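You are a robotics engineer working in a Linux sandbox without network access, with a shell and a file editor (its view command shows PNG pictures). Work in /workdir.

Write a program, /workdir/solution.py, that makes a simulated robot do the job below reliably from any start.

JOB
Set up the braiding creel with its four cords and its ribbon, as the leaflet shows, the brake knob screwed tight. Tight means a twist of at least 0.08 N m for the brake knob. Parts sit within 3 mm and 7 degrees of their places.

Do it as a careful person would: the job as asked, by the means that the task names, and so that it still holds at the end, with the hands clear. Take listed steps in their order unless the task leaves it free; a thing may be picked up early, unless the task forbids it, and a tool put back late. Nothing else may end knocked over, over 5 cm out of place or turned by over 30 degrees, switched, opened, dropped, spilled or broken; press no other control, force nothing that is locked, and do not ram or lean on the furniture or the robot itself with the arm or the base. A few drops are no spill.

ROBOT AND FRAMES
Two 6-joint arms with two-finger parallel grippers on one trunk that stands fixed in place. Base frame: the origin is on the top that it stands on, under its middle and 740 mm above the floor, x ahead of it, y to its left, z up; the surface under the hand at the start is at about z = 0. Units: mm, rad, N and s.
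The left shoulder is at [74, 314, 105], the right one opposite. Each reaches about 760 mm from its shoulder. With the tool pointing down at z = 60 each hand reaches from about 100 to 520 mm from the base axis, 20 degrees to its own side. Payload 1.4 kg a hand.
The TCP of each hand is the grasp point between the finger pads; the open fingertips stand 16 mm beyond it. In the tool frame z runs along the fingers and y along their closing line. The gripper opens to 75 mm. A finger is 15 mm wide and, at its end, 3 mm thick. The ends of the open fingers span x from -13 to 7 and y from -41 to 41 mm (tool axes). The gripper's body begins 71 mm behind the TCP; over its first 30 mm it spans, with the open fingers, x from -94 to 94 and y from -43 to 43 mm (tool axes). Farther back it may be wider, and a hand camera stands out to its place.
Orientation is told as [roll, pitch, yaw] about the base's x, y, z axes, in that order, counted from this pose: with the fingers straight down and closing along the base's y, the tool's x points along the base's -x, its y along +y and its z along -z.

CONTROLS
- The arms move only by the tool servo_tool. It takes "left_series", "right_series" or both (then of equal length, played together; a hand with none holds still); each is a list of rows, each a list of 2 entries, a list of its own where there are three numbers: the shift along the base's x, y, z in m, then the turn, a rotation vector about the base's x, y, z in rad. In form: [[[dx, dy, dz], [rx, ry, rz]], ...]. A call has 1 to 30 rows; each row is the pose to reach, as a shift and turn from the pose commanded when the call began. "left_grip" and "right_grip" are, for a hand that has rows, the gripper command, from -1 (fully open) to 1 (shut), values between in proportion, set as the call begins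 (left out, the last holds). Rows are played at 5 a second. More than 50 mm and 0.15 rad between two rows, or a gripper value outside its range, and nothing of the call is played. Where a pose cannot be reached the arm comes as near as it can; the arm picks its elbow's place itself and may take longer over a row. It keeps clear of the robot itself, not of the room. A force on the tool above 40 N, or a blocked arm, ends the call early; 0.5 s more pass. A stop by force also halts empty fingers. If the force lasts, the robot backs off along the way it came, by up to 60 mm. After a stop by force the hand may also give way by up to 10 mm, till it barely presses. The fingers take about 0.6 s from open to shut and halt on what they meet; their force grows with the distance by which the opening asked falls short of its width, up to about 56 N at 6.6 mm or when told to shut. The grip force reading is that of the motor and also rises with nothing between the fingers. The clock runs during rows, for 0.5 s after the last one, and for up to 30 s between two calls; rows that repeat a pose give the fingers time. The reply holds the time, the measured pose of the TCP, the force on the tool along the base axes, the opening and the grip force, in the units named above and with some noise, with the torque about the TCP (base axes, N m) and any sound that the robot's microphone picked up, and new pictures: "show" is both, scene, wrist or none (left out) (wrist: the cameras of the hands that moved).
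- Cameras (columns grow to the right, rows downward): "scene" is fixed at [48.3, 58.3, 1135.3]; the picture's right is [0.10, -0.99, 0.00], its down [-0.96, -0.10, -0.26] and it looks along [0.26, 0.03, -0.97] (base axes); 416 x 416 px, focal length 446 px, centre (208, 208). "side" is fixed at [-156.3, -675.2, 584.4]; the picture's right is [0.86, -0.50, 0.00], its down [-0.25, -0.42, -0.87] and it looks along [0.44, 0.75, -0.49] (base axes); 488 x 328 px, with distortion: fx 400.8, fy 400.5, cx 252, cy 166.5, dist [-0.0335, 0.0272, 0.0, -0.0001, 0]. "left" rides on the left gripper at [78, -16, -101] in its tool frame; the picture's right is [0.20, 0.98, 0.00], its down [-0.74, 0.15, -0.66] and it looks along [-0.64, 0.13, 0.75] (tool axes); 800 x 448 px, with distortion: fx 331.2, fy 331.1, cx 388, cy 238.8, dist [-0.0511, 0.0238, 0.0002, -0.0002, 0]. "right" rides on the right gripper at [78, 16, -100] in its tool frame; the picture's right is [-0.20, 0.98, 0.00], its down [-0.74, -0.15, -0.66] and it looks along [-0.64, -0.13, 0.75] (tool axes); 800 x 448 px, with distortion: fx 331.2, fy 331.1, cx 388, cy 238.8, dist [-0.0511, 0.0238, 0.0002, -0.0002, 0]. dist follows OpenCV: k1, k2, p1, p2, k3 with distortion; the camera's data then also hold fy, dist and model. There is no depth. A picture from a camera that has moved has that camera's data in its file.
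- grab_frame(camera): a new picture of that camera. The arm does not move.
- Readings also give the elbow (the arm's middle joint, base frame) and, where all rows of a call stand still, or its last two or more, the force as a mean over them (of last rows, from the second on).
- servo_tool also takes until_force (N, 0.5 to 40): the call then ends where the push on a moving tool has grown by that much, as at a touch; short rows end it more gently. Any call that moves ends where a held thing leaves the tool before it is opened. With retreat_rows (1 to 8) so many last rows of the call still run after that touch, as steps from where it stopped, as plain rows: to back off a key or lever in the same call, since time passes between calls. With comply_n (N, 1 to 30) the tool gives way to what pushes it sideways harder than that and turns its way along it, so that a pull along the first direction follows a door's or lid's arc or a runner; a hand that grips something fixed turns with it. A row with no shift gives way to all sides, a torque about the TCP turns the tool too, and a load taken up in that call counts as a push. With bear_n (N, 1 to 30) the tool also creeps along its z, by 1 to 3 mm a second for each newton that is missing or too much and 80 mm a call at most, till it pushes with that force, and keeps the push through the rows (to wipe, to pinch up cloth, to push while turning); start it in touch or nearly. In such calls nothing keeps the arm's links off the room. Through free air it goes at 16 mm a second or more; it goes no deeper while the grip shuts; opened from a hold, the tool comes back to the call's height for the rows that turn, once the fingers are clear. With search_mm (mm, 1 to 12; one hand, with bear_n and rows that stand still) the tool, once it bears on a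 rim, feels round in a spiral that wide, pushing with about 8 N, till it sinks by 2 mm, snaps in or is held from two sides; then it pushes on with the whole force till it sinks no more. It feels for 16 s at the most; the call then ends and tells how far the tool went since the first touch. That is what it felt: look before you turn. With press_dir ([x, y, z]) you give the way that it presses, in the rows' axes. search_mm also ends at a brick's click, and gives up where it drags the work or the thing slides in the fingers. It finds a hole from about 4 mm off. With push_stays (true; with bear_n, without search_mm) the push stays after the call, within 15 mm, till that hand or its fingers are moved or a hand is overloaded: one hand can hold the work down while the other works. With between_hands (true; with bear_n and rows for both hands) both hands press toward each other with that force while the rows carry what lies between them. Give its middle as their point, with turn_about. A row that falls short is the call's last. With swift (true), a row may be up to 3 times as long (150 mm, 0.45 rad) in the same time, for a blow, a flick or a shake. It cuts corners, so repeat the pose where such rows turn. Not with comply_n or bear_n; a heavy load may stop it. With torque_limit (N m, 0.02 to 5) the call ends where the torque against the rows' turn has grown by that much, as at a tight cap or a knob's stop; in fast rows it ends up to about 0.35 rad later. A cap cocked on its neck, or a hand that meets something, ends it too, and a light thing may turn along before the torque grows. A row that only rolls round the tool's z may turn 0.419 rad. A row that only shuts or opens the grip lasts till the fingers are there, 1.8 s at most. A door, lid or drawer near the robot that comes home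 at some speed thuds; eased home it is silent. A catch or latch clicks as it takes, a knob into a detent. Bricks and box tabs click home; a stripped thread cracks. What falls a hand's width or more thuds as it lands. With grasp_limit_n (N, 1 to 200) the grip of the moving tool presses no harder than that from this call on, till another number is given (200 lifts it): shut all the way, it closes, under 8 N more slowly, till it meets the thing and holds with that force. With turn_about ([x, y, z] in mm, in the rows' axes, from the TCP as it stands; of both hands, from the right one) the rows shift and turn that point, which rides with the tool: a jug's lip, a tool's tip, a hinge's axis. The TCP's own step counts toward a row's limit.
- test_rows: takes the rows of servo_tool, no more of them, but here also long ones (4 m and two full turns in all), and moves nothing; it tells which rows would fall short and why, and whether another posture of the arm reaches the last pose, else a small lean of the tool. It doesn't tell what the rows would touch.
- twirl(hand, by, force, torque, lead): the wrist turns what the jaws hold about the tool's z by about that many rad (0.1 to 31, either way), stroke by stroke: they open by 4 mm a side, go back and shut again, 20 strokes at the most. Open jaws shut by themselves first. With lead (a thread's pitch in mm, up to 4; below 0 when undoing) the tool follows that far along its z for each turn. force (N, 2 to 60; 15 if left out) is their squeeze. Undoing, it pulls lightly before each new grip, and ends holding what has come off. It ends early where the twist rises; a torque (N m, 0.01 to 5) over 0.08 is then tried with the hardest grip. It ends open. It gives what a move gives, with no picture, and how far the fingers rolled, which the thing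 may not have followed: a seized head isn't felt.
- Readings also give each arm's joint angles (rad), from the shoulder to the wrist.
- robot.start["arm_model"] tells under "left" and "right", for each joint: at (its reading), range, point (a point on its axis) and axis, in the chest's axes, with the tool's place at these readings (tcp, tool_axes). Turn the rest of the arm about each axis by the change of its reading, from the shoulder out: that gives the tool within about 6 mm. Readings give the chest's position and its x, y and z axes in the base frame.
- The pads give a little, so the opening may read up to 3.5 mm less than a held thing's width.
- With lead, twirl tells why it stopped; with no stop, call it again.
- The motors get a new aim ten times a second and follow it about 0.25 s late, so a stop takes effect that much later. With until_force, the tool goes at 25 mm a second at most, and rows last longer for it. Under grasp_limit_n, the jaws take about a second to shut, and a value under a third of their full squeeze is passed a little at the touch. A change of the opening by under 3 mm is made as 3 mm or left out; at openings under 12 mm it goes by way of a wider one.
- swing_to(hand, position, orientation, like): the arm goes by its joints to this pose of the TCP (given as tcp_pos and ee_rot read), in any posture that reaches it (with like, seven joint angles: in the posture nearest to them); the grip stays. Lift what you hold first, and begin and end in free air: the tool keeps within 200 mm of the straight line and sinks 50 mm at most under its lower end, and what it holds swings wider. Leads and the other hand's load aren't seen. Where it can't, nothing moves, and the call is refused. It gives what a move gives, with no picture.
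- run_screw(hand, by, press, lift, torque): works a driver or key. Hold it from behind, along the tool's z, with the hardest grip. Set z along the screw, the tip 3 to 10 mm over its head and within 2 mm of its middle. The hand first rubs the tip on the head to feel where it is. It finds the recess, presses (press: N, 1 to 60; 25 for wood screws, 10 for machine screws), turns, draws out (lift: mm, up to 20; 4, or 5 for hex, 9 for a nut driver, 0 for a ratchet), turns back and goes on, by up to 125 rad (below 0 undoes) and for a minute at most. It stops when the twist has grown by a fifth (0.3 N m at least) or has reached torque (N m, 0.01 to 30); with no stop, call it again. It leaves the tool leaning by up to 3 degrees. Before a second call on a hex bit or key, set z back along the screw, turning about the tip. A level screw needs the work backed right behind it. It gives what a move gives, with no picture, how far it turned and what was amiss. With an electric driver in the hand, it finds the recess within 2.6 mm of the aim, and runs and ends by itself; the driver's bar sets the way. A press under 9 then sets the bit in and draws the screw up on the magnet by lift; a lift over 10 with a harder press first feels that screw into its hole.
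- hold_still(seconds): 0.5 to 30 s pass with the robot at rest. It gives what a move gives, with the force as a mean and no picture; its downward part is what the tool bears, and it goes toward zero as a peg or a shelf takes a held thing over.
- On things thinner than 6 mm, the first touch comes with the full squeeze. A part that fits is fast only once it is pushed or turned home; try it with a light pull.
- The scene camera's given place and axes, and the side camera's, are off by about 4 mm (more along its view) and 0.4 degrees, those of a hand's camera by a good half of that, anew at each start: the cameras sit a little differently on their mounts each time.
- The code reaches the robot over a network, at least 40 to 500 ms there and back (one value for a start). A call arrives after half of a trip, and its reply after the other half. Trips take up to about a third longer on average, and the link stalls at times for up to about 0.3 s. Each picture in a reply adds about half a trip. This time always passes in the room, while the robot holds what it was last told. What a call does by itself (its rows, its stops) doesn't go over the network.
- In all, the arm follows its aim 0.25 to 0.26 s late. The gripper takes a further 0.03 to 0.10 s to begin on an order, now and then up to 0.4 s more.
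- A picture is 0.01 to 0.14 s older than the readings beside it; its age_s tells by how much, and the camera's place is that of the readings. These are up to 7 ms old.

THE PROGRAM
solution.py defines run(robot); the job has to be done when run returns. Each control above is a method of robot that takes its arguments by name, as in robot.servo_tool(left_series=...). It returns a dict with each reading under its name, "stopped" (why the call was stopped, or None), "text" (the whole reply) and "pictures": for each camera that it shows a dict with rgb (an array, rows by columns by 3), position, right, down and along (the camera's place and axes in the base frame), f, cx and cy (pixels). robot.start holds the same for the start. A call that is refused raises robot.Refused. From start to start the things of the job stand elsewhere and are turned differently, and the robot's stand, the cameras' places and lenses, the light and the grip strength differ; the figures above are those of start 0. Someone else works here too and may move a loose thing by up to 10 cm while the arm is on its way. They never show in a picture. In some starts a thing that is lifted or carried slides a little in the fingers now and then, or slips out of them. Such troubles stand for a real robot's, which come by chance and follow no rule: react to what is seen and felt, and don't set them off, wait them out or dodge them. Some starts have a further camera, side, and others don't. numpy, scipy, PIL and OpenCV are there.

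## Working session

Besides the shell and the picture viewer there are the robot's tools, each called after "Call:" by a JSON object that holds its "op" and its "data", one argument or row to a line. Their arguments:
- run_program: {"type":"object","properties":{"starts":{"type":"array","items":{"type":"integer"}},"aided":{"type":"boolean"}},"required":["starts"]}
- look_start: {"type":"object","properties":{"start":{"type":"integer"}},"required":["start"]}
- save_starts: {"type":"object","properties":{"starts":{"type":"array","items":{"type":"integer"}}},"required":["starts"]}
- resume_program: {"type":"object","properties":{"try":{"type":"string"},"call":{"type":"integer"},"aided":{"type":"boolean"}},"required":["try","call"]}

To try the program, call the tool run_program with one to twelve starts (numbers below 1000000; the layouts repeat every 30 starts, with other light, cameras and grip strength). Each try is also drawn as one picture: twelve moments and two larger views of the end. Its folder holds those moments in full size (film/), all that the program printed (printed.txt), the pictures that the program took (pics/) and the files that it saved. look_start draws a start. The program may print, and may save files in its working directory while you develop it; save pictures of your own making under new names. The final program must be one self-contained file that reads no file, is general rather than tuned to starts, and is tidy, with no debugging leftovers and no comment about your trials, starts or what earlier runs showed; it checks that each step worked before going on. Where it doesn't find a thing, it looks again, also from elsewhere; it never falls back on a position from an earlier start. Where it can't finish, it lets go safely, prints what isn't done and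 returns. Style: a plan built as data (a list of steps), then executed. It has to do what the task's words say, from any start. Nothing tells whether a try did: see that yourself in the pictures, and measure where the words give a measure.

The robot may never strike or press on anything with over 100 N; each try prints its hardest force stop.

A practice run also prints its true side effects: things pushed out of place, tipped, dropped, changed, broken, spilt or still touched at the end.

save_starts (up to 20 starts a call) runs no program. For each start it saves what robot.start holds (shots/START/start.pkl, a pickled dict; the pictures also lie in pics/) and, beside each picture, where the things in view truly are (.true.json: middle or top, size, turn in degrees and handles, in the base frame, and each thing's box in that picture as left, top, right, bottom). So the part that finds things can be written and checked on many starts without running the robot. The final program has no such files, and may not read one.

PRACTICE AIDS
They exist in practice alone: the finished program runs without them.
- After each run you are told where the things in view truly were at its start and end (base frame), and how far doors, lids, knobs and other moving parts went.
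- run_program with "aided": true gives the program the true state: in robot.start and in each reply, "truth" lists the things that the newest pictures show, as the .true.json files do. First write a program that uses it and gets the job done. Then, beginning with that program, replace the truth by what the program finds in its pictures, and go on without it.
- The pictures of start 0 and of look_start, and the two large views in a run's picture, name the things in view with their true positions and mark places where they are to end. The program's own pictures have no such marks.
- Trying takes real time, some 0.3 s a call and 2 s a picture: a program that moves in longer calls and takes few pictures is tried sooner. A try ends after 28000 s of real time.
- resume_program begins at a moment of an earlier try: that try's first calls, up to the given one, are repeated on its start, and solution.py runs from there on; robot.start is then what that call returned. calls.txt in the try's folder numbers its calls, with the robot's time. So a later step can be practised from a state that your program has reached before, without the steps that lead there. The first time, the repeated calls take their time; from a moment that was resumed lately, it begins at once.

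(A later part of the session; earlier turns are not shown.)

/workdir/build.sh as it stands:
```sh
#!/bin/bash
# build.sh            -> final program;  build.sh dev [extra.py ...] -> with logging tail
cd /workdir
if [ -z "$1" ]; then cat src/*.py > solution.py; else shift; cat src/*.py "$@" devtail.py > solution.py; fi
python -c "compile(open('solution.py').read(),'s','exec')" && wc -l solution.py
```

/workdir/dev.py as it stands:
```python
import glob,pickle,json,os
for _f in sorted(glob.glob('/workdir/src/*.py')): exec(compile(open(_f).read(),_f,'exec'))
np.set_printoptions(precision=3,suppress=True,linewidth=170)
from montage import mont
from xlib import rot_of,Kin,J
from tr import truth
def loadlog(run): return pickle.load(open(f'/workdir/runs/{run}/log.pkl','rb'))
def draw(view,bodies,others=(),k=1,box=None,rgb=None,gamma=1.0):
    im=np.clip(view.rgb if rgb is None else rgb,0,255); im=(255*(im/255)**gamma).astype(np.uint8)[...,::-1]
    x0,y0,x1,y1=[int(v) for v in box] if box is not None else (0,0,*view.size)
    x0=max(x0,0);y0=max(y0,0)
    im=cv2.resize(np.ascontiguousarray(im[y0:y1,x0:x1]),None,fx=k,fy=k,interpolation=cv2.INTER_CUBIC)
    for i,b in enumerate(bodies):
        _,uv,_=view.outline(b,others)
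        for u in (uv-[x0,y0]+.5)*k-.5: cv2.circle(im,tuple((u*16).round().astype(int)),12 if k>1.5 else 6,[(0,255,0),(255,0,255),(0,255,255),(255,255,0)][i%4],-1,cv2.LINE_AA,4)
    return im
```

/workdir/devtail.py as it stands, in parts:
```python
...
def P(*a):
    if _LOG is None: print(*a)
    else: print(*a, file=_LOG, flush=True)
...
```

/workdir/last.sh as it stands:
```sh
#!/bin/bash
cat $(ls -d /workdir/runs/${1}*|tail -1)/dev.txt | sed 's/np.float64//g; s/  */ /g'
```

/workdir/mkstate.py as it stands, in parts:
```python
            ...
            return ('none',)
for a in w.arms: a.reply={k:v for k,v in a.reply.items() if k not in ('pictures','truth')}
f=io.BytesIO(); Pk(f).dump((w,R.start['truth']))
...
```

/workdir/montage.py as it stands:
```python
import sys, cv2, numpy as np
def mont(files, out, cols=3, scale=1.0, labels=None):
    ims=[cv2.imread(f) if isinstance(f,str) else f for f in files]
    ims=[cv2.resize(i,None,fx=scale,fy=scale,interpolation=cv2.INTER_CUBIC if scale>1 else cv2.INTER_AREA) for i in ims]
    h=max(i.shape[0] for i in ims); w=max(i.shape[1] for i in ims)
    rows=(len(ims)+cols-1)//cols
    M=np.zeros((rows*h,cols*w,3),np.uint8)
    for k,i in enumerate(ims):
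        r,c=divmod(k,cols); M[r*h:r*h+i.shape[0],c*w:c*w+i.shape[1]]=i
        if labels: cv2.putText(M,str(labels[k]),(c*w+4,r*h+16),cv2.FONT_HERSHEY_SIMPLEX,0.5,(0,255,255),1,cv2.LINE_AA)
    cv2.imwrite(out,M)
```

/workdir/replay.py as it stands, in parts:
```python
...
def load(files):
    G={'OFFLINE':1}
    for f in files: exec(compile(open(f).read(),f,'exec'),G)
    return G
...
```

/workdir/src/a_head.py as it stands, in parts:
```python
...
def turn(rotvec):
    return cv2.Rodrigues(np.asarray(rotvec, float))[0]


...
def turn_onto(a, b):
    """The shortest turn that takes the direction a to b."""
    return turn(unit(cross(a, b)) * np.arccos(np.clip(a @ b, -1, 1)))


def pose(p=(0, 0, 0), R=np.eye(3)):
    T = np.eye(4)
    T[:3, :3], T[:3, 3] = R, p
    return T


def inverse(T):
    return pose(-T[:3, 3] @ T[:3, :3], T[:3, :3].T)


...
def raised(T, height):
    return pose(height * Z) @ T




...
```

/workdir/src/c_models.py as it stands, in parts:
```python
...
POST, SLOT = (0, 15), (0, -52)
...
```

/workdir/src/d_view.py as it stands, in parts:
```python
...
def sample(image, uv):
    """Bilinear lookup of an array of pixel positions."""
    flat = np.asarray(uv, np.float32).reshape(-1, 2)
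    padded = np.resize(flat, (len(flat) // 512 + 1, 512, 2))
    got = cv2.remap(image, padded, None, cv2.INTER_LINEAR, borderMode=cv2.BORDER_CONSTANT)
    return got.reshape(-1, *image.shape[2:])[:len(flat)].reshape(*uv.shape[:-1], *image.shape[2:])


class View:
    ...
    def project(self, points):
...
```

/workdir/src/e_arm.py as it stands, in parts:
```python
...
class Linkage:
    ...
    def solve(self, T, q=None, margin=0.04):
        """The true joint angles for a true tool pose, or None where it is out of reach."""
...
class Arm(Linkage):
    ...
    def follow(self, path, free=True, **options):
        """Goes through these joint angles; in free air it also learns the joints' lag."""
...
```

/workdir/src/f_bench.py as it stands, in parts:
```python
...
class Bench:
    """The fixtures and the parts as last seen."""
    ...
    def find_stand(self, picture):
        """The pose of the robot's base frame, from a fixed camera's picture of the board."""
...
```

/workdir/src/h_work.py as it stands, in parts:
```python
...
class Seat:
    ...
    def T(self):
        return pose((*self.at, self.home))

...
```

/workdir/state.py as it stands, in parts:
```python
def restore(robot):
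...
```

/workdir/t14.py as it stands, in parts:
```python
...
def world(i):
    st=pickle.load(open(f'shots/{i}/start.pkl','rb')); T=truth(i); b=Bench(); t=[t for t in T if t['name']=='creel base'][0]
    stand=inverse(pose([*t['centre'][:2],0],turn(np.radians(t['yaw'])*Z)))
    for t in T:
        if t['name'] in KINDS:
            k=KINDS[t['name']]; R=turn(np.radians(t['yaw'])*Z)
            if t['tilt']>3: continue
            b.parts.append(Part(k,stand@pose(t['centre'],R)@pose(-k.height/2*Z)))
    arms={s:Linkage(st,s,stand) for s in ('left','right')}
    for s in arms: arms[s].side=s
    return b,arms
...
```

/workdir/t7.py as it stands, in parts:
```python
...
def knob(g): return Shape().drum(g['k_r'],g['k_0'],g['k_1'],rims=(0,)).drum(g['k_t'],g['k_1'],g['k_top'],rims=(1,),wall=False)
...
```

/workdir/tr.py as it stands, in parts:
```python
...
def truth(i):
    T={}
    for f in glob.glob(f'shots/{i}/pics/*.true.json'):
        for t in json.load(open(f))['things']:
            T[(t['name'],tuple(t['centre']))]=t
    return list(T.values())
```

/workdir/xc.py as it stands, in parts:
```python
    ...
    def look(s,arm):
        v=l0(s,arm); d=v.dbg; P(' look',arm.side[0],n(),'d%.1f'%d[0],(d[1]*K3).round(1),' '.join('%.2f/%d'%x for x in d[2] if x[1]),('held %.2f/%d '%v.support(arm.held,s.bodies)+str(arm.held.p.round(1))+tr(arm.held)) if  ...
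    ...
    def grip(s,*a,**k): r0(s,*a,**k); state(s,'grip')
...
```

```bash
cd /workdir && ./last.sh | cut -c1-170
```

```text
 #1 sweep -0.65 lag [ 5. 20. -21. 9. -12. -16.] F [-2.5, 0.1, -1.0] M [0.14, -0.26, 0.03] w 31.2 27.5 [ -1.4 16.5 110. ]
 ([390.0, 175.0, 120.0], 116.0, 0, [110.0, 131.0])
 #2 sweep -1.30 lag [ 7. -17. 11. 5. -15. -18.] F [0.7, -0.4, 1.0] M [-0.09, -0.21, 0.01] w 31.2 26.9 [ -0.8 17.8 110.2]
 ([390.0, 175.0, 120.0], 80.0, 0, [110.0, 131.0])
 look l #3 d2.9 [ 0. -2.5 0.8 4.6 -0.3 2.2] 0.93/105 0.91/281 held 0.70/59 [ -0.5 15.8 110.6]err [-0.5 0.7 1.1] tilt 0 yaw 79.0 z [110.0, 131.0]
 #4 grip F [1.2, -0.3, 0.3] M [0.02, 0.0, 0.05] w 44.2 0.0 [ -1. 14.2 110.4]
 look l #5 d0.9 [-0.1 -0.2 0.1 0.1 -0. -1.1] 0.92/92 0.91/267 
 locate brake knob 0.74/100 [ 0.5 1. -0.9 5.3 -0.2 -0. ] [ -0.6 15.2 109.5] err [-0.5 0.1 0. ] tilt 0 yaw 79.0 z [110.0, 131.0]
 #6 sweep 1.30 lag [ -5. -23. 9. 7. 10. 10.] F [0.9, -0.2, -0.1] M [-0.02, -0.02, -0.04] w 44.2 0.1 
 ([390.0, 175.0, 120.0], 79.0, 0, [110.0, 131.0])
 #7 grip F [1.9, -2.1, 1.3] M [0.02, 0.07, -0.02] w 31.4 27.4 
 #8 sweep 0.00 lag [ 3. 12. -21. -13. -9. -15.] F [-1.5, -0.5, 0.1] M [0.16, -0.02, 0.04] w 31.4 28.0 [ -1.2 15.1 106.8]
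 ([390.0, 175.0, 120.0], 5.0, 0, [109.0, 130.0])
 #9 sweep -1.30 lag [ 6. -25. 10. 8. -12. -18.] F [1.3, 0.0, -0.6] M [0.02, -0.3, 0.03] w 31.4 27.4 [ -0.9 16.7 106.9]
 ([390.0, 175.0, 120.0], -70.0, 0, [109.0, 130.0])
 look l #10 d1.9 [ 0.5 -0.5 -0.4 -1. 0.6 0.6] 0.92/106 0.92/284 held 0.03/59 [ -0.4 16.1 106.6]err [-0.3 1.1 -2.9] tilt 0 yaw -70.0 z [109.0, 130.0]
 #11 grip F [1.4, -0.9, 0.5] M [0.0, -0.03, 0.01] w 44.4 0.1 [ -0.8 15.4 106.4]
 look l #12 d0.8 [ 0.1 -0.3 0.2 -0.2 0. -0.1] 0.92/90 0.92/269 
 locate brake knob 0.74/101 [ 0.6 0.4 2.7 14.4 -2.8 -0.2] [ -0.2 15.7 109.1] err [-0.1 0.6 -0.4] tilt 0 yaw -70.0 z [109.0, 130.0]
 #13 sweep 1.30 lag [ -6. -22. 12. 8. 8. 15.] F [2.3, -0.8, 0.4] M [0.0, 0.0, -0.02] w 44.4 0.0 
 ([390.0, 175.0, 120.0], -70.0, 0, [109.0, 130.0])
 #14 grip F [1.3, -2.0, -0.8] M [-0.02, -0.01, 0.01] w 31.6 28.3 
 #15 sweep 0.00 lag [ 4. 14. -21. -13. -9. -16.] F [-2.9, 0.2, -0.1] M [0.07, -0.05, 0.03] w 31.6 28.7 [ -1.2 15.4 107.1]
 ([390.0, 175.0, 119.0], -143.0, 0, [109.0, 130.0])
 #16 sweep -1.30 lag [ 5. -23. 9. 9. -13. -16.] F [0.8, -1.0, -0.6] M [0.08, -0.26, 0.06] w 31.6 29.1 [ -0.7 16.7 107.1]
 ([390.0, 175.0, 119.0], 143.0, 0, [109.0, 130.0])
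 look l #17 d1.7 [ 0.3 -0.6 -0.3 -1.3 1.6 0.5] 0.92/104 0.93/281 held 0.10/65 [ -0.4 15.9 106.9]err [-0.3 0.8 -1.6] tilt 0 yaw 142.0 z [109.0, 130.0]
 #18 grip F [1.5, -0.5, 0.7] M [-0.01, 0.01, -0.01] w 44.4 0.0 [ -1.1 15.4 107. ]
 look l #19 d0.8 [ 0.3 -0.4 -0.1 -0.2 -0.6 -2. ] 0.92/90 0.93/264 
 locate brake knob 0.78/100 [ 0.9 0.5 1.8 12.6 -1.8 -0.2] [ -0.2 15.8 108.8] err [-0.1 0.7 0.3] tilt 0 yaw 142.0 z [109.0, 130.0]
 #20 sweep 1.30 lag [ -5. -22. 12. 10. 11. 12.] F [1.0, 0.0, 0.8] M [-0.06, -0.02, -0.02] w 44.4 0.0 
 ([390.0, 175.0, 119.0], 142.0, 0, [109.0, 130.0])
 #21 grip F [1.3, -2.2, -0.4] M [-0.01, -0.01, 0.0] w 31.2 28.2 
 #22 sweep 0.00 lag [ 4. 18. -21. -11. -7. -14.] F [-1.4, -0.1, 0.0] M [0.11, 0.0, 0.07] w 31.2 28.2 [ -0.9 14.9 107.9]
 ([390.0, 175.0, 119.0], 68.0, 0, [108.0, 129.0])
 #23 sweep -1.30 lag [ 4. -27. 18. 2. -14. -18.] F [-0.4, -0.3, 0.9] M [-0.02, -0.31, 0.0] w 31.2 28.5 [ -0.2 16. 107.9]
 ([390.0, 175.0, 119.0], -7.0, 0, [108.0, 129.0])
 look l #24 d1.6 [ 0.1 -0.2 -0.3 -1.3 0.7 -0.8] 0.92/107 0.92/282 held 0.79/59 [ -0.3 15.7 107.7]err [-0.2 0.6 -0.8] tilt 0 yaw -7.0 z [108.0, 129.0]
 #25 grip F [1.9, -0.5, 0.3] M [0.02, -0.04, 0.03] w 44.2 0.1 [ -1.9 15.4 107.2]
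 look l #26 d0.8 [ 0.1 -0.1 -0.1 -0.6 0.3 0.3] 0.91/90 0.91/265 
 locate brake knob 0.74/100 [ 1.6 0.6 1.1 11.9 2.6 -0.1] [ -0.3 16. 108.3] err [-0.2 0.8 -0.2] tilt 0 yaw -7.0 z [108.0, 129.0]
 #27 sweep 1.30 lag [ -4. -26. 13. 7. 12. 14.] F [1.6, -0.1, -0.2] M [0.0, 0.03, -0.01] w 44.2 0.0 
 ([390.0, 175.0, 119.0], -7.0, 0, [108.0, 129.0])
 #28 grip F [3.2, -1.9, 0.3] M [0.14, 0.21, -0.05] w 31.6 28.0 
 #29 sweep 0.00 lag [ 3. 16. -24. -11. -9. -17.] F [-1.6, -0.4, 0.8] M [-0.01, -0.03, 0.04] w 31.6 27.8 [ -1.5 15.1 106.2]
 ([390.0, 175.0, 118.0], -82.0, 0, [108.0, 129.0])
 #30 sweep -1.30 lag [ 6. -26. 11. 5. -10. -11.] F [-0.1, -1.2, 0.0] M [0.02, -0.29, 0.04] w 31.6 27.6 [ -0.7 16.5 106.1]
 ([390.0, 175.0, 118.0], -156.0, 0, [107.0, 129.0])
 look l #31 d1.6 [ 0.3 -0.5 -0.1 -0.2 0.7 0.3] 0.92/102 0.92/282 held 0.07/65 [ -0.5 16. 106. ]err [-0.4 1. -1.5] tilt 0 yaw -156.0 z [107.0, 129.0]
 #32 grip F [2.6, -0.6, -0.3] M [0.04, 0.02, -0.01] w 44.4 0.0 [ -1.2 16. 107.9]
 look l #33 d0.8 [-0.1 0.2 -0. -0.5 0.7 -0. ] 0.93/90 0.91/268 
 locate brake knob 0.80/100 [ 0.9 0.3 0.1 12.7 3.7 -0. ] [ -0.3 16.3 108. ] err [-0.3 1.1 0.5] tilt 0 yaw -156.0 z [107.0, 128.0]
 #34 sweep 1.30 lag [ -6. -20. 9. 15. 11. 16.] F [1.9, -1.0, 0.5] M [-0.03, 0.01, -0.03] w 44.4 0.0 
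 ([390.0, 175.0, 118.0], -156.0, 0, [107.0, 128.0])
 #35 grip F [3.8, -1.0, 0.3] M [0.05, 0.19, -0.06] w 31.2 28.1 
 #36 sweep 0.00 lag [ 5. 17. -22. -10. -7. -16.] F [-2.5, 1.4, 0.0] M [0.09, -0.06, 0.03] w 31.2 28.4 [ -0.7 15.2 106.6]
 ([390.0, 176.0, 118.0], 130.0, 0, [107.0, 128.0])
 #37 sweep -1.30 lag [ 4. -24. 11. 9. -10. -16.] F [-0.2, 0.0, -0.2] M [0.06, -0.24, 0.02] w 31.2 28.2 [ -0.5 15.6 106.5]
 ([390.0, 176.0, 117.0], 56.0, 0, [107.0, 128.0])
 look l #38 d1.6 [ 0.1 -0.4 0.1 -0.4 -0.2 0.1] 0.92/105 0.92/283 held 0.78/59 [ -0.4 15.3 106.7]err [-0.3 -0.7 0.2] tilt 0 yaw 56.0 z [107.0, 128.0]
 #39 grip F [1.3, 0.5, 0.1] M [-0.01, 0.0, 0.0] w 44.2 0.2 [ -0.8 15.4 106.8]
 look l #40 d0.8 [ 0.1 0. -0. -0.2 0.1 -0.5] 0.92/90 0.91/269 
 locate brake knob 0.81/99 [ 0.7 0.5 0.5 10.2 -1.9 -0.1] [ -0.1 15.9 107.3] err [-0. -0.3 0.8] tilt 0 yaw 56.0 z [107.0, 128.0]
 #41 sweep 1.30 lag [ -4. -20. 5. 14. 13. 17.] F [0.9, 0.1, 0.0] M [-0.03, -0.01, -0.02] w 44.2 0.2 
 ([390.0, 176.0, 117.0], 56.0, 0, [107.0, 128.0])
 #42 grip F [1.6, -2.3, 0.3] M [0.14, 0.23, -0.03] w 31.6 28.0 
 #43 sweep 0.00 lag [ 4. 12. -17. -18. -8. -16.] F [-1.7, 0.5, -0.3] M [0.1, -0.04, 0.04] w 31.6 28.0 [ -1.6 15.4 105.3]
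 ([390.0, 176.0, 117.0], -19.0, 0, [107.0, 128.0])
 #44 sweep -1.30 lag [ 5. -22. 5. 13. -10. -16.] F [1.6, -0.2, 0.5] M [0.06, -0.06, 0.0] w 31.6 27.6 [ -0.6 16.2 105. ]
 ([390.0, 176.0, 117.0], -94.0, 0, [106.0, 127.0])
 look l #45 d1.6 [ 0.1 -0.2 0.1 0.6 -1. 0.5] 0.92/105 0.93/282 held 0.05/65 [ -0.4 16. 105. ]err [-0.3 -0. -1.5] tilt 0 yaw -94.0 z [106.0, 127.0]
 #46 grip F [0.1, -0.5, -0.3] M [0.02, -0.03, 0.01] w 44.4 0.0 [ -2.4 16. 105. ]
 look l #47 d0.8 [ 0. -0.1 0.2 -0.8 0.6 -0.4] 0.92/91 0.92/266 
 locate brake knob 0.80/100 [ 1.9 0.4 2.1 14. 1.9 -0.1] [ -0.5 16.4 107.1] err [-0.4 0.2 0.6] tilt 0 yaw -94.0 z [106.0, 127.0]
 #48 sweep 1.30 lag [ -5. -20. 5. 17. 8. 13.] F [1.7, 0.4, 1.1] M [-0.02, -0.02, -0.03] w 44.4 0.0 
 ([390.0, 176.0, 117.0], -94.0, 0, [106.0, 127.0])
 #49 grip F [1.2, -1.8, 0.3] M [0.01, 0.09, -0.04] w 31.4 27.8 
cpu 2 s, 49 calls
```

```bash
cd /workdir && cat > e5.py <<'E'

def main(robot):
    w=restore(robot); arm=w.left; knob=arm.held; bench=w.bench
    def about(T,a): return pose((*POST,0))@pose(R=turn(a*Z))@pose((-POST[0],-POST[1],0))@T
    def tinfo():
        t=[t for t in robot.truth if t['name']=='brake knob'][0]; b=[t for t in robot.truth if t['name']=='creel base'][0]; return t['centre'],t['yaw'],t['tilt'],t['foot_top_z'],b['centre'],b['yaw']
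    def sweep(T,a0,a1,dz=0,step=.1,**o):
        q=arm.q; path=[]; n=int(abs(a1-a0)/step)+1
        for s in np.linspace(0,1,n+1)[1:]:
            q=arm.solve(raised(about(T,a0+s*(a1-a0)),dz*s),q,.02); path.append(q)
        arm.follow(path,**o); P('#%d sweep %.2f lag %s Mz %s'%(len(robot.log)-1,a1,((arm.aim-arm.read)*1000).round(),arm.reply['left_moment']),tinfo())
    mid=pose((*POST,109),knob.T[:3,:3]@np.eye(3)); mid[:3,:3]=turn_onto(knob.axis,Z)@knob.T[:3,:3]
    g=arm.grasp; T=mid@inverse(g); A=1.7; a=0; z=109.5
    for k in range(14):
        for b in np.linspace(a,-A,2 if k<10 else 18)[1:]:
            sweep(T,a,b,free=False); z-=abs(a-b)*1.25/6.283; a=b
            if abs(arm.aim[5]-arm.read[5])>.25: break
        if abs(arm.aim[5]-arm.read[5])>.25: break
        arm.grip(44); arm.held=None
        if k%4==0: bench.look(arm)
        mid[2,3]=max(z,102); T=mid@inverse(g)
        sweep(T,a,A); a=A
        arm.grip(0); arm.held=knob
        if k==12: break
    arm.grip(44); bench.look(arm)
E
./build.sh dev xc.py state.py e5.py
```

```text
1168 solution.py
```

Call:
{"op": "resume_program", "data": {
  "try": "016_start0",
  "call": 133,
  "aided": true
}}

```text
start 0: the program ran to its end; ended at 535 s after 128 calls; force stops 0; side effects: none; picture: runs/018_start0/film.png
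truly, at the start (base frame, mm): creel base middle [390.0, 160.0, 61.0], turned 0.0 degrees; creel spindle middle [448.0, 512.0, 51.0], turned -178.0 degrees; cord bobbin middle [518.0, 498.0, 34.0], turned 35.0 degrees; creel spindle middle [513.0, 261.0, 51.0], turned 5.0 degrees; cord bobbin middle [319.0, 451.0, 34.0], turned 63.0 degrees; creel spindle middle [531.0, 390.0, 51.0], turned 6.0 degrees; cord bobbin middle [252.0, 353.0, 34.0], turned -113.0 degrees; creel spindle middle [500.0, 300.0, 52.0], turned -90.0 degrees; cord bobbin middle [352.0, 329.0, 34.0], turned -115.0 degrees; ribbon bobbin middle [377.0, -237.0, 18.0], turned 137.0 degrees; brake disc middle [343.0, -316.0, 15.0], turned -96.0 degrees; guide comb middle [460.0, -175.0, 36.0], turned -90.0 degrees; brake knob middle [526.0, -189.0, 20.0], turned 92.0 degrees; napkin middle [325.0, 663.0, 19.0], its own corners [[330.0, 776.0, 1.0], [367.0, 684.0, 1.0], [285.0, 569.0, 1.0], [240.0, 722.0, 1.0]], 33% lying open; blue work board middle [390.0, 100.0, 13.0], turned -90.0 degrees
truly, at the end (base frame, mm): creel base middle [389.0, 161.0, 61.0], turned 0.0 degrees; creel spindle middle [448.0, 512.0, 51.0], turned -178.0 degrees; cord bobbin middle [518.0, 498.0, 34.0], turned 35.0 degrees; creel spindle middle [513.0, 261.0, 51.0], turned 5.0 degrees; cord bobbin middle [319.0, 451.0, 34.0], turned 63.0 degrees; creel spindle middle [531.0, 390.0, 51.0], turned 6.0 degrees; cord bobbin middle [252.0, 353.0, 34.0], turned -113.0 degrees; creel spindle middle [500.0, 300.0, 52.0], turned -90.0 degrees; cord bobbin middle [352.0, 329.0, 34.0], turned -115.0 degrees; ribbon bobbin middle [389.0, 175.0, 82.0], turned -166.0 degrees; brake disc middle [389.0, 176.0, 97.0], turned -60.0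 degrees; guide comb middle [460.0, -175.0, 36.0], turned -90.0 degrees; brake knob middle [389.0, 176.0, 113.0], turned 153.0 degrees; blue work board middle [390.0, 100.0, 13.0], turned -90.0 degrees; leaflet middle [674.0, 98.0, 133.0], turned -90.0 degrees
```

```bash
cd /workdir && ./last.sh | grep -v grip | cut -c1-170
```

```text
#1 sweep -1.70 lag [ 7. -22. 15. 3. -17. -17.] Mz [-0.06, -0.22, 0.03] ([390.0, 175.0, 120.0], 57.0, 0, [109.0, 131.0], [390.0, 160.0, 61.0], 0.0)
 look l #3 d3.4 [ 0.5 -3.2 0.6 5.2 3.1 1.5] 0.94/109 0.93/282 
#5 sweep 1.70 lag [ 3. -24. 13. 8. -12. 13.] Mz [-0.01, -0.02, -0.04] ([390.0, 175.0, 120.0], 56.0, 0, [109.0, 130.0], [390.0, 160.0, 61.0], 0.0)
#8 sweep -1.70 lag [ 6. -23. 11. 10. -4. -14.] Mz [0.09, -0.05, 0.0] ([390.0, 175.0, 119.0], -139.0, 0, [109.0, 130.0], [390.0, 160.0, 61.0], 0.0)
#11 sweep 1.70 lag [ 4. -24. 12. 6. -10. 16.] Mz [-0.01, -0.04, -0.02] ([390.0, 175.0, 119.0], -139.0, 0, [109.0, 130.0], [390.0, 160.0, 61.0], 0.0)
#14 sweep -1.70 lag [ 6. -25. 11. 8. -3. -11.] Mz [-0.08, -0.23, 0.02] ([390.0, 175.0, 119.0], 27.0, 0, [108.0, 129.0], [390.0, 160.0, 61.0], 0.0)
#17 sweep 1.70 lag [ 3. -20. 7. 13. -10. 12.] Mz [0.01, -0.01, 0.01] ([390.0, 175.0, 119.0], 27.0, 0, [108.0, 129.0], [390.0, 160.0, 61.0], 0.0)
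#20 sweep -1.70 lag [ 4. -26. 10. 10. -10. -16.] Mz [0.04, -0.11, 0.04] ([390.0, 175.0, 118.0], -168.0, 0, [107.0, 128.0], [390.0, 160.0, 61.0], 0.0)
#23 sweep 1.70 lag [ 3. -19. 9. 12. -10. 17.] Mz [0.05, -0.03, 0.0] ([390.0, 175.0, 118.0], -168.0, 0, [107.0, 128.0], [390.0, 160.0, 61.0], 0.0)
#26 sweep -1.70 lag [ 5. -21. 10. 10. -6. -14.] Mz [0.08, 0.22, 0.06] ([390.0, 175.0, 117.0], -3.0, 0, [107.0, 128.0], [390.0, 160.0, 61.0], 0.0)
 look l #28 d1.9 [ 0.6 -0.7 0.1 -1.6 1. 0.3] 0.94/109 0.92/274 
#30 sweep 1.70 lag [ -2. -20. 6. 11. 6. 13.] Mz [-0.02, -0.01, -0.06] ([390.0, 175.0, 117.0], -4.0, 0, [107.0, 128.0], [390.0, 160.0, 61.0], 0.0)
#33 sweep -1.70 lag [ 3. -25. 10. 10. -4. -21.] Mz [-0.1, -0.19, 0.05] ([390.0, 175.0, 117.0], 162.0, 0, [106.0, 127.0], [390.0, 160.0, 61.0], 0.0)
#36 sweep 1.70 lag [ -3. -24. 13. 8. 8. 16.] Mz [-0.02, -0.02, -0.04] ([390.0, 175.0, 117.0], 162.0, 0, [106.0, 127.0], [390.0, 160.0, 61.0], 0.0)
#39 sweep -1.70 lag [ 6. -22. 8. 11. -4. -14.] Mz [0.07, -0.05, 0.05] ([390.0, 175.0, 116.0], -33.0, 0, [105.0, 126.0], [390.0, 160.0, 61.0], 0.0)
#42 sweep 1.70 lag [ -0. -24. 12. 10. 9. 16.] Mz [0.02, 0.03, 0.0] ([390.0, 175.0, 116.0], -33.0, 0, [105.0, 126.0], [390.0, 160.0, 61.0], 0.0)
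#45 sweep -1.70 lag [ 6. -23. 8. 11. -2. -16.] Mz [0.05, -0.05, 0.01] ([390.0, 175.0, 115.0], 132.0, 0, [105.0, 126.0], [390.0, 160.0, 61.0], 0.0)
#48 sweep 1.70 lag [ -2. -23. 7. 16. 7. 16.] Mz [0.0, -0.03, -0.04] ([390.0, 175.0, 115.0], 132.0, 0, [105.0, 126.0], [390.0, 160.0, 61.0], 0.0)
#51 sweep -1.70 lag [ 6. -25. 6. 13. -5. -15.] Mz [-0.01, -0.19, 0.05] ([390.0, 175.0, 115.0], -62.0, 0, [104.0, 125.0], [390.0, 160.0, 61.0], 0.0)
 look l #53 d1.7 [ 0.9 -0.9 0.1 1. 1.2 -0.1] 0.94/108 0.92/280 
#55 sweep 1.70 lag [ -4. -22. 8. 15. 5. 13.] Mz [-0.04, -0.02, -0.02] ([390.0, 175.0, 115.0], -62.0, 0, [104.0, 125.0], [390.0, 160.0, 61.0], 0.0)
#58 sweep -1.70 lag [ 5. -22. 6. 16. -2. -15.] Mz [0.13, 0.16, 0.02] ([389.0, 175.0, 114.0], 103.0, 0, [103.0, 124.0], [390.0, 160.0, 61.0], 0.0)
#61 sweep 1.70 lag [ -1. -20. 9. 14. -9. 15.] Mz [-0.01, -0.01, 0.02] ([389.0, 175.0, 114.0], 102.0, 0, [103.0, 124.0], [390.0, 160.0, 61.0], 0.0)
#63 sweep 1.50 lag [ 2. 20. -22. -8. 6. -15.] Mz [0.07, 0.29, 0.04] ([389.0, 175.0, 114.0], 91.0, 0, [103.0, 124.0], [389.0, 160.0, 61.0], 0.0)
#64 sweep 1.30 lag [ 1. 17. -20. -10. -9. -17.] Mz [0.19, 0.15, 0.03] ([389.0, 175.0, 114.0], 80.0, 0, [103.0, 124.0], [389.0, 160.0, 61.0], 0.0)
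#65 sweep 1.10 lag [ 5. 14. -15. -15. -5. -13.] Mz [0.14, 0.07, 0.03] ([389.0, 175.0, 114.0], 68.0, 0, [103.0, 124.0], [389.0, 160.0, 61.0], 0.0)
#66 sweep 0.90 lag [ 5. 15. -16. -13. -6. -14.] Mz [0.18, 0.16, 0.01] ([389.0, 175.0, 114.0], 57.0, 0, [103.0, 124.0], [389.0, 160.0, 61.0], 0.0)
#67 sweep 0.70 lag [ 4. 15. -15. -14. -7. -13.] Mz [0.09, 0.1, 0.03] ([389.0, 175.0, 114.0], 45.0, 0, [103.0, 124.0], [389.0, 160.0, 61.0], 0.0)
#68 sweep 0.50 lag [ 5. 17. -19. -10. -8. -15.] Mz [0.18, 0.04, 0.03] ([389.0, 175.0, 114.0], 34.0, 0, [103.0, 124.0], [389.0, 160.0, 61.0], 0.0)
#69 sweep 0.30 lag [ 4. 15. -17. -12. -9. -18.] Mz [0.06, 0.02, 0.04] ([389.0, 175.0, 114.0], 22.0, 0, [103.0, 124.0], [389.0, 160.0, 61.0], 0.0)
#70 sweep 0.10 lag [ 5. 15. -16. -12. -5. -12.] Mz [0.12, 0.08, 0.04] ([389.0, 175.0, 114.0], 11.0, 0, [103.0, 124.0], [389.0, 160.0, 61.0], 0.0)
#71 sweep -0.10 lag [ 5. -1. -16. -0. -8. -19.] Mz [0.04, 0.05, -0.01] ([389.0, 175.0, 114.0], -1.0, 0, [103.0, 124.0], [389.0, 160.0, 61.0], 0.0)
#72 sweep -0.30 lag [ 4. 15. -5. 13. -9. -21.] Mz [-0.03, -0.02, 0.05] ([389.0, 175.0, 113.0], -12.0, 0, [103.0, 124.0], [389.0, 160.0, 61.0], 0.0)
#73 sweep -0.50 lag [ 5. -4. 12. 11. -5. -19.] Mz [0.06, -0.16, 0.03] ([389.0, 175.0, 113.0], -23.0, 0, [103.0, 124.0], [389.0, 160.0, 61.0], 0.0)
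#74 sweep -0.70 lag [ 6. -16. 3. 20. -4. -14.] Mz [-0.06, 0.06, 0.02] ([389.0, 175.0, 113.0], -35.0, 0, [103.0, 124.0], [389.0, 160.0, 61.0], 0.0)
#75 sweep -0.90 lag [ 5. -19. 8. 15. -5. -19.] Mz [-0.02, 0.18, -0.02] ([389.0, 175.0, 113.0], -46.0, 0, [103.0, 124.0], [389.0, 160.0, 61.0], 0.0)
#76 sweep -1.10 lag [ 7. -18. 5. 16. -1. -15.] Mz [0.02, 0.17, 0.03] ([389.0, 175.0, 113.0], -58.0, 0, [103.0, 124.0], [389.0, 160.0, 61.0], 0.0)
#77 sweep -1.30 lag [ 7. -24. 14. 9. -3. -19.] Mz [-0.05, -0.2, 0.0] ([389.0, 175.0, 113.0], -69.0, 0, [103.0, 124.0], [389.0, 160.0, 61.0], 0.0)
#78 sweep -1.50 lag [ 5. -22. 11. 11. -3. -17.] Mz [-0.03, 0.19, 0.03] ([389.0, 175.0, 113.0], -81.0, 0, [103.0, 124.0], [389.0, 160.0, 61.0], 0.0)
#79 sweep -1.70 lag [ 7. -21. 8. 13. -3. -13.] Mz [0.11, 0.15, 0.01] ([389.0, 176.0, 113.0], -93.0, 0, [103.0, 124.0], [389.0, 160.0, 61.0], 0.0)
#82 sweep 1.70 lag [ -3. -23. 10. 9. -10. 13.] Mz [-0.02, 0.0, 0.0] ([389.0, 175.0, 113.0], -93.0, 0, [103.0, 124.0], [389.0, 160.0, 61.0], 0.0)
#84 sweep 1.50 lag [ -1. 17. -21. -9. 6. -14.] Mz [-0.12, -0.19, 0.05] ([389.0, 175.0, 113.0], -104.0, 0, [103.0, 124.0], [389.0, 161.0, 61.0], 0.0)
#85 sweep 1.30 lag [ -2. 17. -21. -10. -10. -21.] Mz [0.06, -0.02, 0.03] ([389.0, 176.0, 113.0], -115.0, 0, [103.0, 124.0], [389.0, 161.0, 61.0], 0.0)
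#86 sweep 1.10 lag [ 5. 14. -19. -12. -5. -17.] Mz [0.01, -0.11, 0.06] ([389.0, 176.0, 113.0], -127.0, 0, [103.0, 124.0], [389.0, 161.0, 61.0], 0.0)
#87 sweep 0.90 lag [ 5. 15. -19. -11. -4. -12.] Mz [0.12, 0.13, 0.03] ([389.0, 176.0, 113.0], -138.0, 0, [103.0, 124.0], [389.0, 161.0, 61.0], 0.0)
#88 sweep 0.70 lag [ 5. 14. -19. -11. -5. -16.] Mz [0.06, -0.02, 0.04] ([389.0, 176.0, 113.0], -150.0, 0, [103.0, 124.0], [389.0, 161.0, 61.0], 0.0)
#89 sweep 0.50 lag [ 5. 15. -20. -10. -6. -14.] Mz [0.17, 0.12, 0.06] ([389.0, 176.0, 113.0], -161.0, 0, [102.0, 124.0], [389.0, 161.0, 61.0], 0.0)
#90 sweep 0.30 lag [ 5. 14. -19. -11. -6. -15.] Mz [0.12, -0.04, 0.03] ([389.0, 176.0, 113.0], -173.0, 0, [102.0, 123.0], [389.0, 161.0, 61.0], 0.0)
#91 sweep 0.10 lag [ 5. 17. -23. -8. -7. -19.] Mz [0.14, 0.06, 0.05] ([389.0, 176.0, 113.0], 176.0, 0, [102.0, 123.0], [389.0, 161.0, 61.0], 0.0)
#92 sweep -0.10 lag [ 4. 15. -20. 14. -9. -25.] Mz [0.09, -0.1, 0.13] ([389.0, 176.0, 113.0], 165.0, 0, [102.0, 123.0], [389.0, 161.0, 61.0], 0.0)
#93 sweep -0.30 lag [ 5. -4. -16. 11. -8. -28.] Mz [0.17, -0.03, 0.18] ([389.0, 176.0, 113.0], 154.0, 0, [102.0, 123.0], [389.0, 161.0, 61.0], 0.0)
#94 sweep -0.50 lag [ 8. -20. 5. 23. -7. -51.] Mz [0.13, 0.01, 0.36] ([389.0, 176.0, 113.0], 153.0, 0, [102.0, 123.0], [389.0, 161.0, 61.0], 0.0)
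#95 sweep -0.70 lag [ 5. -22. 9. 20. -5. -38.] Mz [0.0, -0.02, 0.27] ([389.0, 176.0, 113.0], 153.0, 0, [102.0, 123.0], [389.0, 161.0, 61.0], 0.0)
#96 sweep -0.90 lag [ 7. -22. 9. 30. 6. -53.] Mz [0.04, -0.01, 0.48] ([389.0, 176.0, 113.0], 153.0, 0, [102.0, 123.0], [389.0, 161.0, 61.0], 0.0)
#97 sweep -1.10 lag [ 4. -24. 11. 17. -2. -39.] Mz [0.01, 0.0, 0.24] ([389.0, 176.0, 113.0], 153.0, 0, [102.0, 123.0], [389.0, 161.0, 61.0], 0.0)
#98 sweep -1.30 lag [ 4. -23. 9. 25. 4. -58.] Mz [0.05, -0.06, 0.49] ([389.0, 176.0, 113.0], 153.0, 0, [102.0, 123.0], [389.0, 161.0, 61.0], 0.0)
#99 sweep -1.50 lag [ 5. -23. 10. 16. 3. -30.] Mz [0.02, -0.02, 0.17] ([389.0, 176.0, 113.0], 153.0, 0, [102.0, 123.0], [389.0, 161.0, 61.0], 0.0)
#100 sweep -1.70 lag [ 1. -24. 12. 16. 6. -55.] Mz [-0.03, 0.06, 0.4] ([389.0, 176.0, 113.0], 153.0, 0, [102.0, 123.0], [389.0, 161.0, 61.0], 0.0)
#103 sweep 1.70 lag [ -3. -23. 12. 9. -10. 11.] Mz [0.01, -0.02, -0.01] ([389.0, 176.0, 113.0], 153.0, 0, [102.0, 123.0], [389.0, 161.0, 61.0], 0.0)
#105 sweep 1.50 lag [ -1. 17. -20. -16. 5. -44.] Mz [-0.02, 0.07, 0.39] ([389.0, 176.0, 113.0], 153.0, 0, [102.0, 123.0], [389.0, 161.0, 61.0], 0.0)
#106 sweep 1.30 lag [ 7. 17. -19. -16. -12. -45.] Mz [0.03, 0.03, 0.3] ([389.0, 176.0, 113.0], 153.0, 0, [102.0, 123.0], [389.0, 161.0, 61.0], 0.0)
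#107 sweep 1.10 lag [ 10. 16. -18. -11. -16. -42.] Mz [0.02, 0.04, 0.34] ([389.0, 176.0, 113.0], 153.0, 0, [102.0, 123.0], [389.0, 161.0, 61.0], 0.0)
#108 sweep 0.90 lag [ 9. 15. -15. -10. -17. -39.] Mz [0.01, 0.03, 0.26] ([389.0, 176.0, 113.0], 153.0, 0, [102.0, 123.0], [389.0, 161.0, 61.0], 0.0)
#109 sweep 0.70 lag [ 8. 14. -15. -9. -19. -50.] Mz [0.05, 0.08, 0.32] ([389.0, 176.0, 113.0], 153.0, 0, [102.0, 123.0], [389.0, 161.0, 61.0], 0.0)
#110 sweep 0.50 lag [ 8. 16. -18. -2. -15. -42.] Mz [0.04, 0.03, 0.28] ([389.0, 176.0, 113.0], 153.0, 0, [102.0, 123.0], [389.0, 161.0, 61.0], 0.0)
#111 sweep 0.30 lag [ 6. 15. -17. -7. -14. -51.] Mz [0.06, 0.06, 0.38] ([389.0, 176.0, 113.0], 153.0, 0, [102.0, 123.0], [389.0, 161.0, 61.0], 0.0)
#112 sweep 0.10 lag [ 10. 11. -12. -1. -7. -37.] Mz [0.09, 0.05, 0.26] ([389.0, 176.0, 113.0], 153.0, 0, [102.0, 123.0], [389.0, 161.0, 61.0], 0.0)
#113 sweep -0.10 lag [ 7. -23. 12. 20. -14. -57.] Mz [0.12, 0.01, 0.43] ([389.0, 176.0, 113.0], 153.0, 0, [102.0, 123.0], [389.0, 161.0, 61.0], 0.0)
#114 sweep -0.30 lag [ 7. -21. 9. 18. -8. -43.] Mz [0.0, 0.01, 0.29] ([389.0, 176.0, 113.0], 153.0, 0, [102.0, 123.0], [389.0, 161.0, 61.0], 0.0)
#115 sweep -0.50 lag [ 6. -4. -3. 27. -6. -54.] Mz [0.07, -0.06, 0.39] ([389.0, 176.0, 113.0], 153.0, 0, [102.0, 123.0], [389.0, 161.0, 61.0], 0.0)
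#116 sweep -0.70 lag [ 6. -22. 11. 21. -2. -39.] Mz [0.0, -0.02, 0.25] ([389.0, 176.0, 113.0], 153.0, 0, [102.0, 123.0], [389.0, 161.0, 61.0], 0.0)
#117 sweep -0.90 lag [ 3. -25. 16. 24. -1. -58.] Mz [0.06, 0.0, 0.4] ([389.0, 176.0, 113.0], 153.0, 0, [102.0, 123.0], [389.0, 161.0, 61.0], 0.0)
#118 sweep -1.10 lag [ 5. -21. 9. 20. -2. -38.] Mz [-0.02, 0.0, 0.25] ([389.0, 176.0, 113.0], 153.0, 0, [102.0, 123.0], [389.0, 161.0, 61.0], 0.0)
#119 sweep -1.30 lag [ 2. -25. 15. 20. 5. -59.] Mz [0.03, -0.04, 0.43] ([389.0, 176.0, 113.0], 153.0, 0, [102.0, 123.0], [389.0, 161.0, 61.0], 0.0)
#120 sweep -1.50 lag [ 6. -21. 10. 16. 6. -33.] Mz [0.02, -0.01, 0.25] ([389.0, 176.0, 113.0], 153.0, 0, [102.0, 123.0], [389.0, 161.0, 61.0], 0.0)
#121 sweep -1.70 lag [ 4. -18. 5. 20. 6. -48.] Mz [0.0, 0.01, 0.41] ([389.0, 176.0, 113.0], 153.0, 0, [102.0, 123.0], [389.0, 161.0, 61.0], 0.0)
 look l #123 d1.7 [-0.3 -1.5 -1. -3.8 1.3 -0.8] 0.94/109 0.89/275 
#125 sweep 1.70 lag [ -2. -23. 10. 8. 8. 17.] Mz [-0.04, 0.02, 0.01] ([389.0, 176.0, 113.0], 153.0, 0, [102.0, 123.0], [389.0, 161.0, 61.0], 0.0)
 look l #128 d1.8 [ 1. 1.4 1.2 -8.5 -3. 1.5] 0.95/51 0.96/67 0.76/262 held 0.12/100 [ 0.7 17.6 102.6]err [1.7 1.6 0.1] tilt 0 yaw 153.0 z [102.0, 123.0]
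cpu 2 s, 128 calls
```

```bash
cd /workdir && cat tr.py; cat > t16.py <<'E'
from dev import *
for i in range(30):
    T=truth(i); T=T if isinstance(T,list) else list(T.values())
    b=[t for t in T if t['name']=='creel base'][0]; bd=[t for t in T if t['name']=='blue work board'][0]
    o=np.array([*b['centre'][:2],0])
    s='%2d base %s y%.0f bd %s y%.0f |'%(i,o[:2].astype(int),b['yaw'],(np.array(bd['centre'])-o)[:2].astype(int),bd['yaw']+90)
    for t in T:
        if t['name'] in('creel spindle','cord bobbin','ribbon bobbin','brake disc','brake knob','guide comb'):
            if t['tilt']>2 or t['foot_top_z'][0]<8 or t['foot_top_z'][0]>11: s+=' %s%s t%d y%d z%s;'%(t['name'].split()[-1][:4],(np.array(t['centre'])-o).astype(int),t['tilt'],t['yaw'],np.array(t['foot_top_z']).astype(int))
        elif t['name'] not in ('creel base','blue work board','leaflet','napkin'): s+=' ??'+t['name']
    print(s, len([t for t in T if t['name'] in('creel spindle','cord bobbin','ribbon bobbin','brake disc','brake knob','guide comb')]))
E
python t16.py
```

```text
import json,glob
def truth(i):
    T={}
    for f in glob.glob(f'shots/{i}/pics/*.true.json'):
        for t in json.load(open(f))['things']:
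            T[(t['name'],tuple(t['centre']))]=t
    return list(T.values())
 0 base [390 160] y0 bd [  0 -60] y0 | 12
 1 base [340 160] y0 bd [  0 -60] y0 | 12
 2 base [340 160] y0 bd [  0 -60] y0 | 12
 3 base [375 104] y2 bd [  2 -60] y2 | spin[218 335  10] t97 y58 z[-9 28]; spin[168 255  42] t0 y31 z[ 0 84]; 12
 4 base [390 110] y0 bd [  0 -60] y0 | spin[126 227  52] t3 y79 z[ 9 94]; bobb[183 246  25] t0 y-70 z[ 0 50]; spin[29 82 32] t62 y-39 z[-3 67]; ??purple work board 11
 5 base [390 110] y0 bd [  0 -60] y0 | bobb[ 96 391  31] t23 y125 z[-3 66]; spin[176 186  42] t0 y-75 z[ 0 84]; 12
 6 base [340 110] y0 bd [  0 -60] y0 | bobb[182 288  25] t0 y-172 z[ 0 50]; 12
 7 base [340 160] y0 bd [  0 -60] y0 | bobb[184 202  25] t0 y-162 z[ 0 50]; spin[ 51 280  19] t97 y-178 z[ 0 37]; ??purple work board 12
 8 base [393  98] y0 bd [ -1 -60] y0 | 12
 9 base [390 110] y0 bd [  0 -60] y0 | spin[112  81  33] t61 y157 z[-3 68]; 12
10 base [390 110] y0 bd [  0 -60] y0 | spin[168 239  42] t0 y-66 z[ 0 84]; ??purple work board 11
11 base [390 110] y0 bd [  0 -60] y0 | 12
12 base [340 160] y0 bd [  0 -60] y0 | 12
13 base [390 110] y0 bd [  0 -60] y0 | bobb[171 287  32] t23 y-130 z[-4 67]; spin[149  68  17] t100 y60 z[-6 41]; 12
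14 base [290 160] y0 bd [  0 -60] y0 | spin[169 303  42] t0 y-23 z[ 0 84]; spin[-41 107  19] t97 y-77 z[ 0 37]; spin[179 253  42] t0 y90 z[ 0 84]; 12
15 base [390 110] y0 bd [  0 -60] y0 | spin[82 81 32] t62 y176 z[-1 65]; ??purple work board 12
16 base [340 160] y0 bd [  0 -60] y0 | 12
17 base [340 160] y0 bd [  0 -60] y0 | spin[167 272  42] t0 y-11 z[ 0 84]; knob[  58 -512   14] t28 y58 z[-5 34]; 12
18 base [340 160] y0 bd [  0 -60] y0 | 12
19 base [390 110] y0 bd [  0 -60] y0 | spin[173 293  42] t0 y112 z[ 0 84]; spin[183 230  42] t0 y79 z[ 0 84]; 12
20 base [340 110] y0 bd [  0 -60] y0 | spin[190 160  10] t97 y95 z[-10  30]; 12
21 base [390 110] y0 bd [  0 -60] y0 | bobb[183 257  25] t0 y-97 z[ 0 50]; spin[175 316  42] t0 y-30 z[ 0 84]; 12
22 base [390 160] y0 bd [  0 -60] y0 | bobb[182 300  29] t14 y-70 z[-1 60]; spin[189 192  10] t98 y-86 z[-10  30]; 12
23 base [390 160] y0 bd [  0 -60] y0 | 12
24 base [340 160] y0 bd [  0 -60] y0 | bobb[177 231  30] t16 y22 z[-2 62]; spin[186 155  15] t104 y95 z[-9 38]; 12
25 base [341 158] y0 bd [  0 -60] y0 | spin[ 83 449  10] t97 y-7 z[-12  31]; 12
26 base [340 160] y0 bd [  0 -60] y0 | spin[229 313  10] t97 y121 z[-9 28]; 12
27 base [390 110] y0 bd [  0 -60] y0 | spin[ 58 390  42] t0 y-3 z[ 0 84]; bobb[176 227  30] t17 y122 z[-3 63]; 12
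28 base [390 110] y0 bd [  0 -60] y0 | 12
29 base [389 107] y0 bd [  0 -60] y0 | 12
```

```bash
cd /workdir && cat montage.py; cat > t17.py <<'E'
from dev import *
ims=[]
for i in (3,4,5,7,9,13,14,15,17,20,22,24,25,26,27,28):
    s=pickle.load(open(f'shots/{i}/start.pkl','rb')); im=s['pictures']['scene']['rgb'][...,::-1]
    b=Bench(); stand,v=b.find_stand(s['pictures']['scene'])
    ys,xs=np.meshgrid(np.arange(470,-540,-2.),np.arange(230,-230,-2.))
    r=sample(im.astype(np.float32),v.project(np.dstack([xs,ys,0*xs+20]))).astype(np.uint8).copy()
    cv2.putText(r,str(i),(4,16),0,.5,(0,0,255),2); ims.append(r)
cv2.imwrite('v/a.png',np.vstack([np.hstack(ims[k:k+3]) for k in range(0,15,3)]))
E
python t17.py
```

```text
import sys, cv2, numpy as np
def mont(files, out, cols=3, scale=1.0, labels=None):
    ims=[cv2.imread(f) if isinstance(f,str) else f for f in files]
    ims=[cv2.resize(i,None,fx=scale,fy=scale,interpolation=cv2.INTER_CUBIC if scale>1 else cv2.INTER_AREA) for i in ims]
    h=max(i.shape[0] for i in ims); w=max(i.shape[1] for i in ims)
    rows=(len(ims)+cols-1)//cols
    M=np.zeros((rows*h,cols*w,3),np.uint8)
    for k,i in enumerate(ims):
        r,c=divmod(k,cols); M[r*h:r*h+i.shape[0],c*w:c*w+i.shape[1]]=i
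        if labels: cv2.putText(M,str(labels[k]),(c*w+4,r*h+16),cv2.FONT_HERSHEY_SIMPLEX,0.5,(0,255,255),1,cv2.LINE_AA)
    cv2.imwrite(out,M)
```

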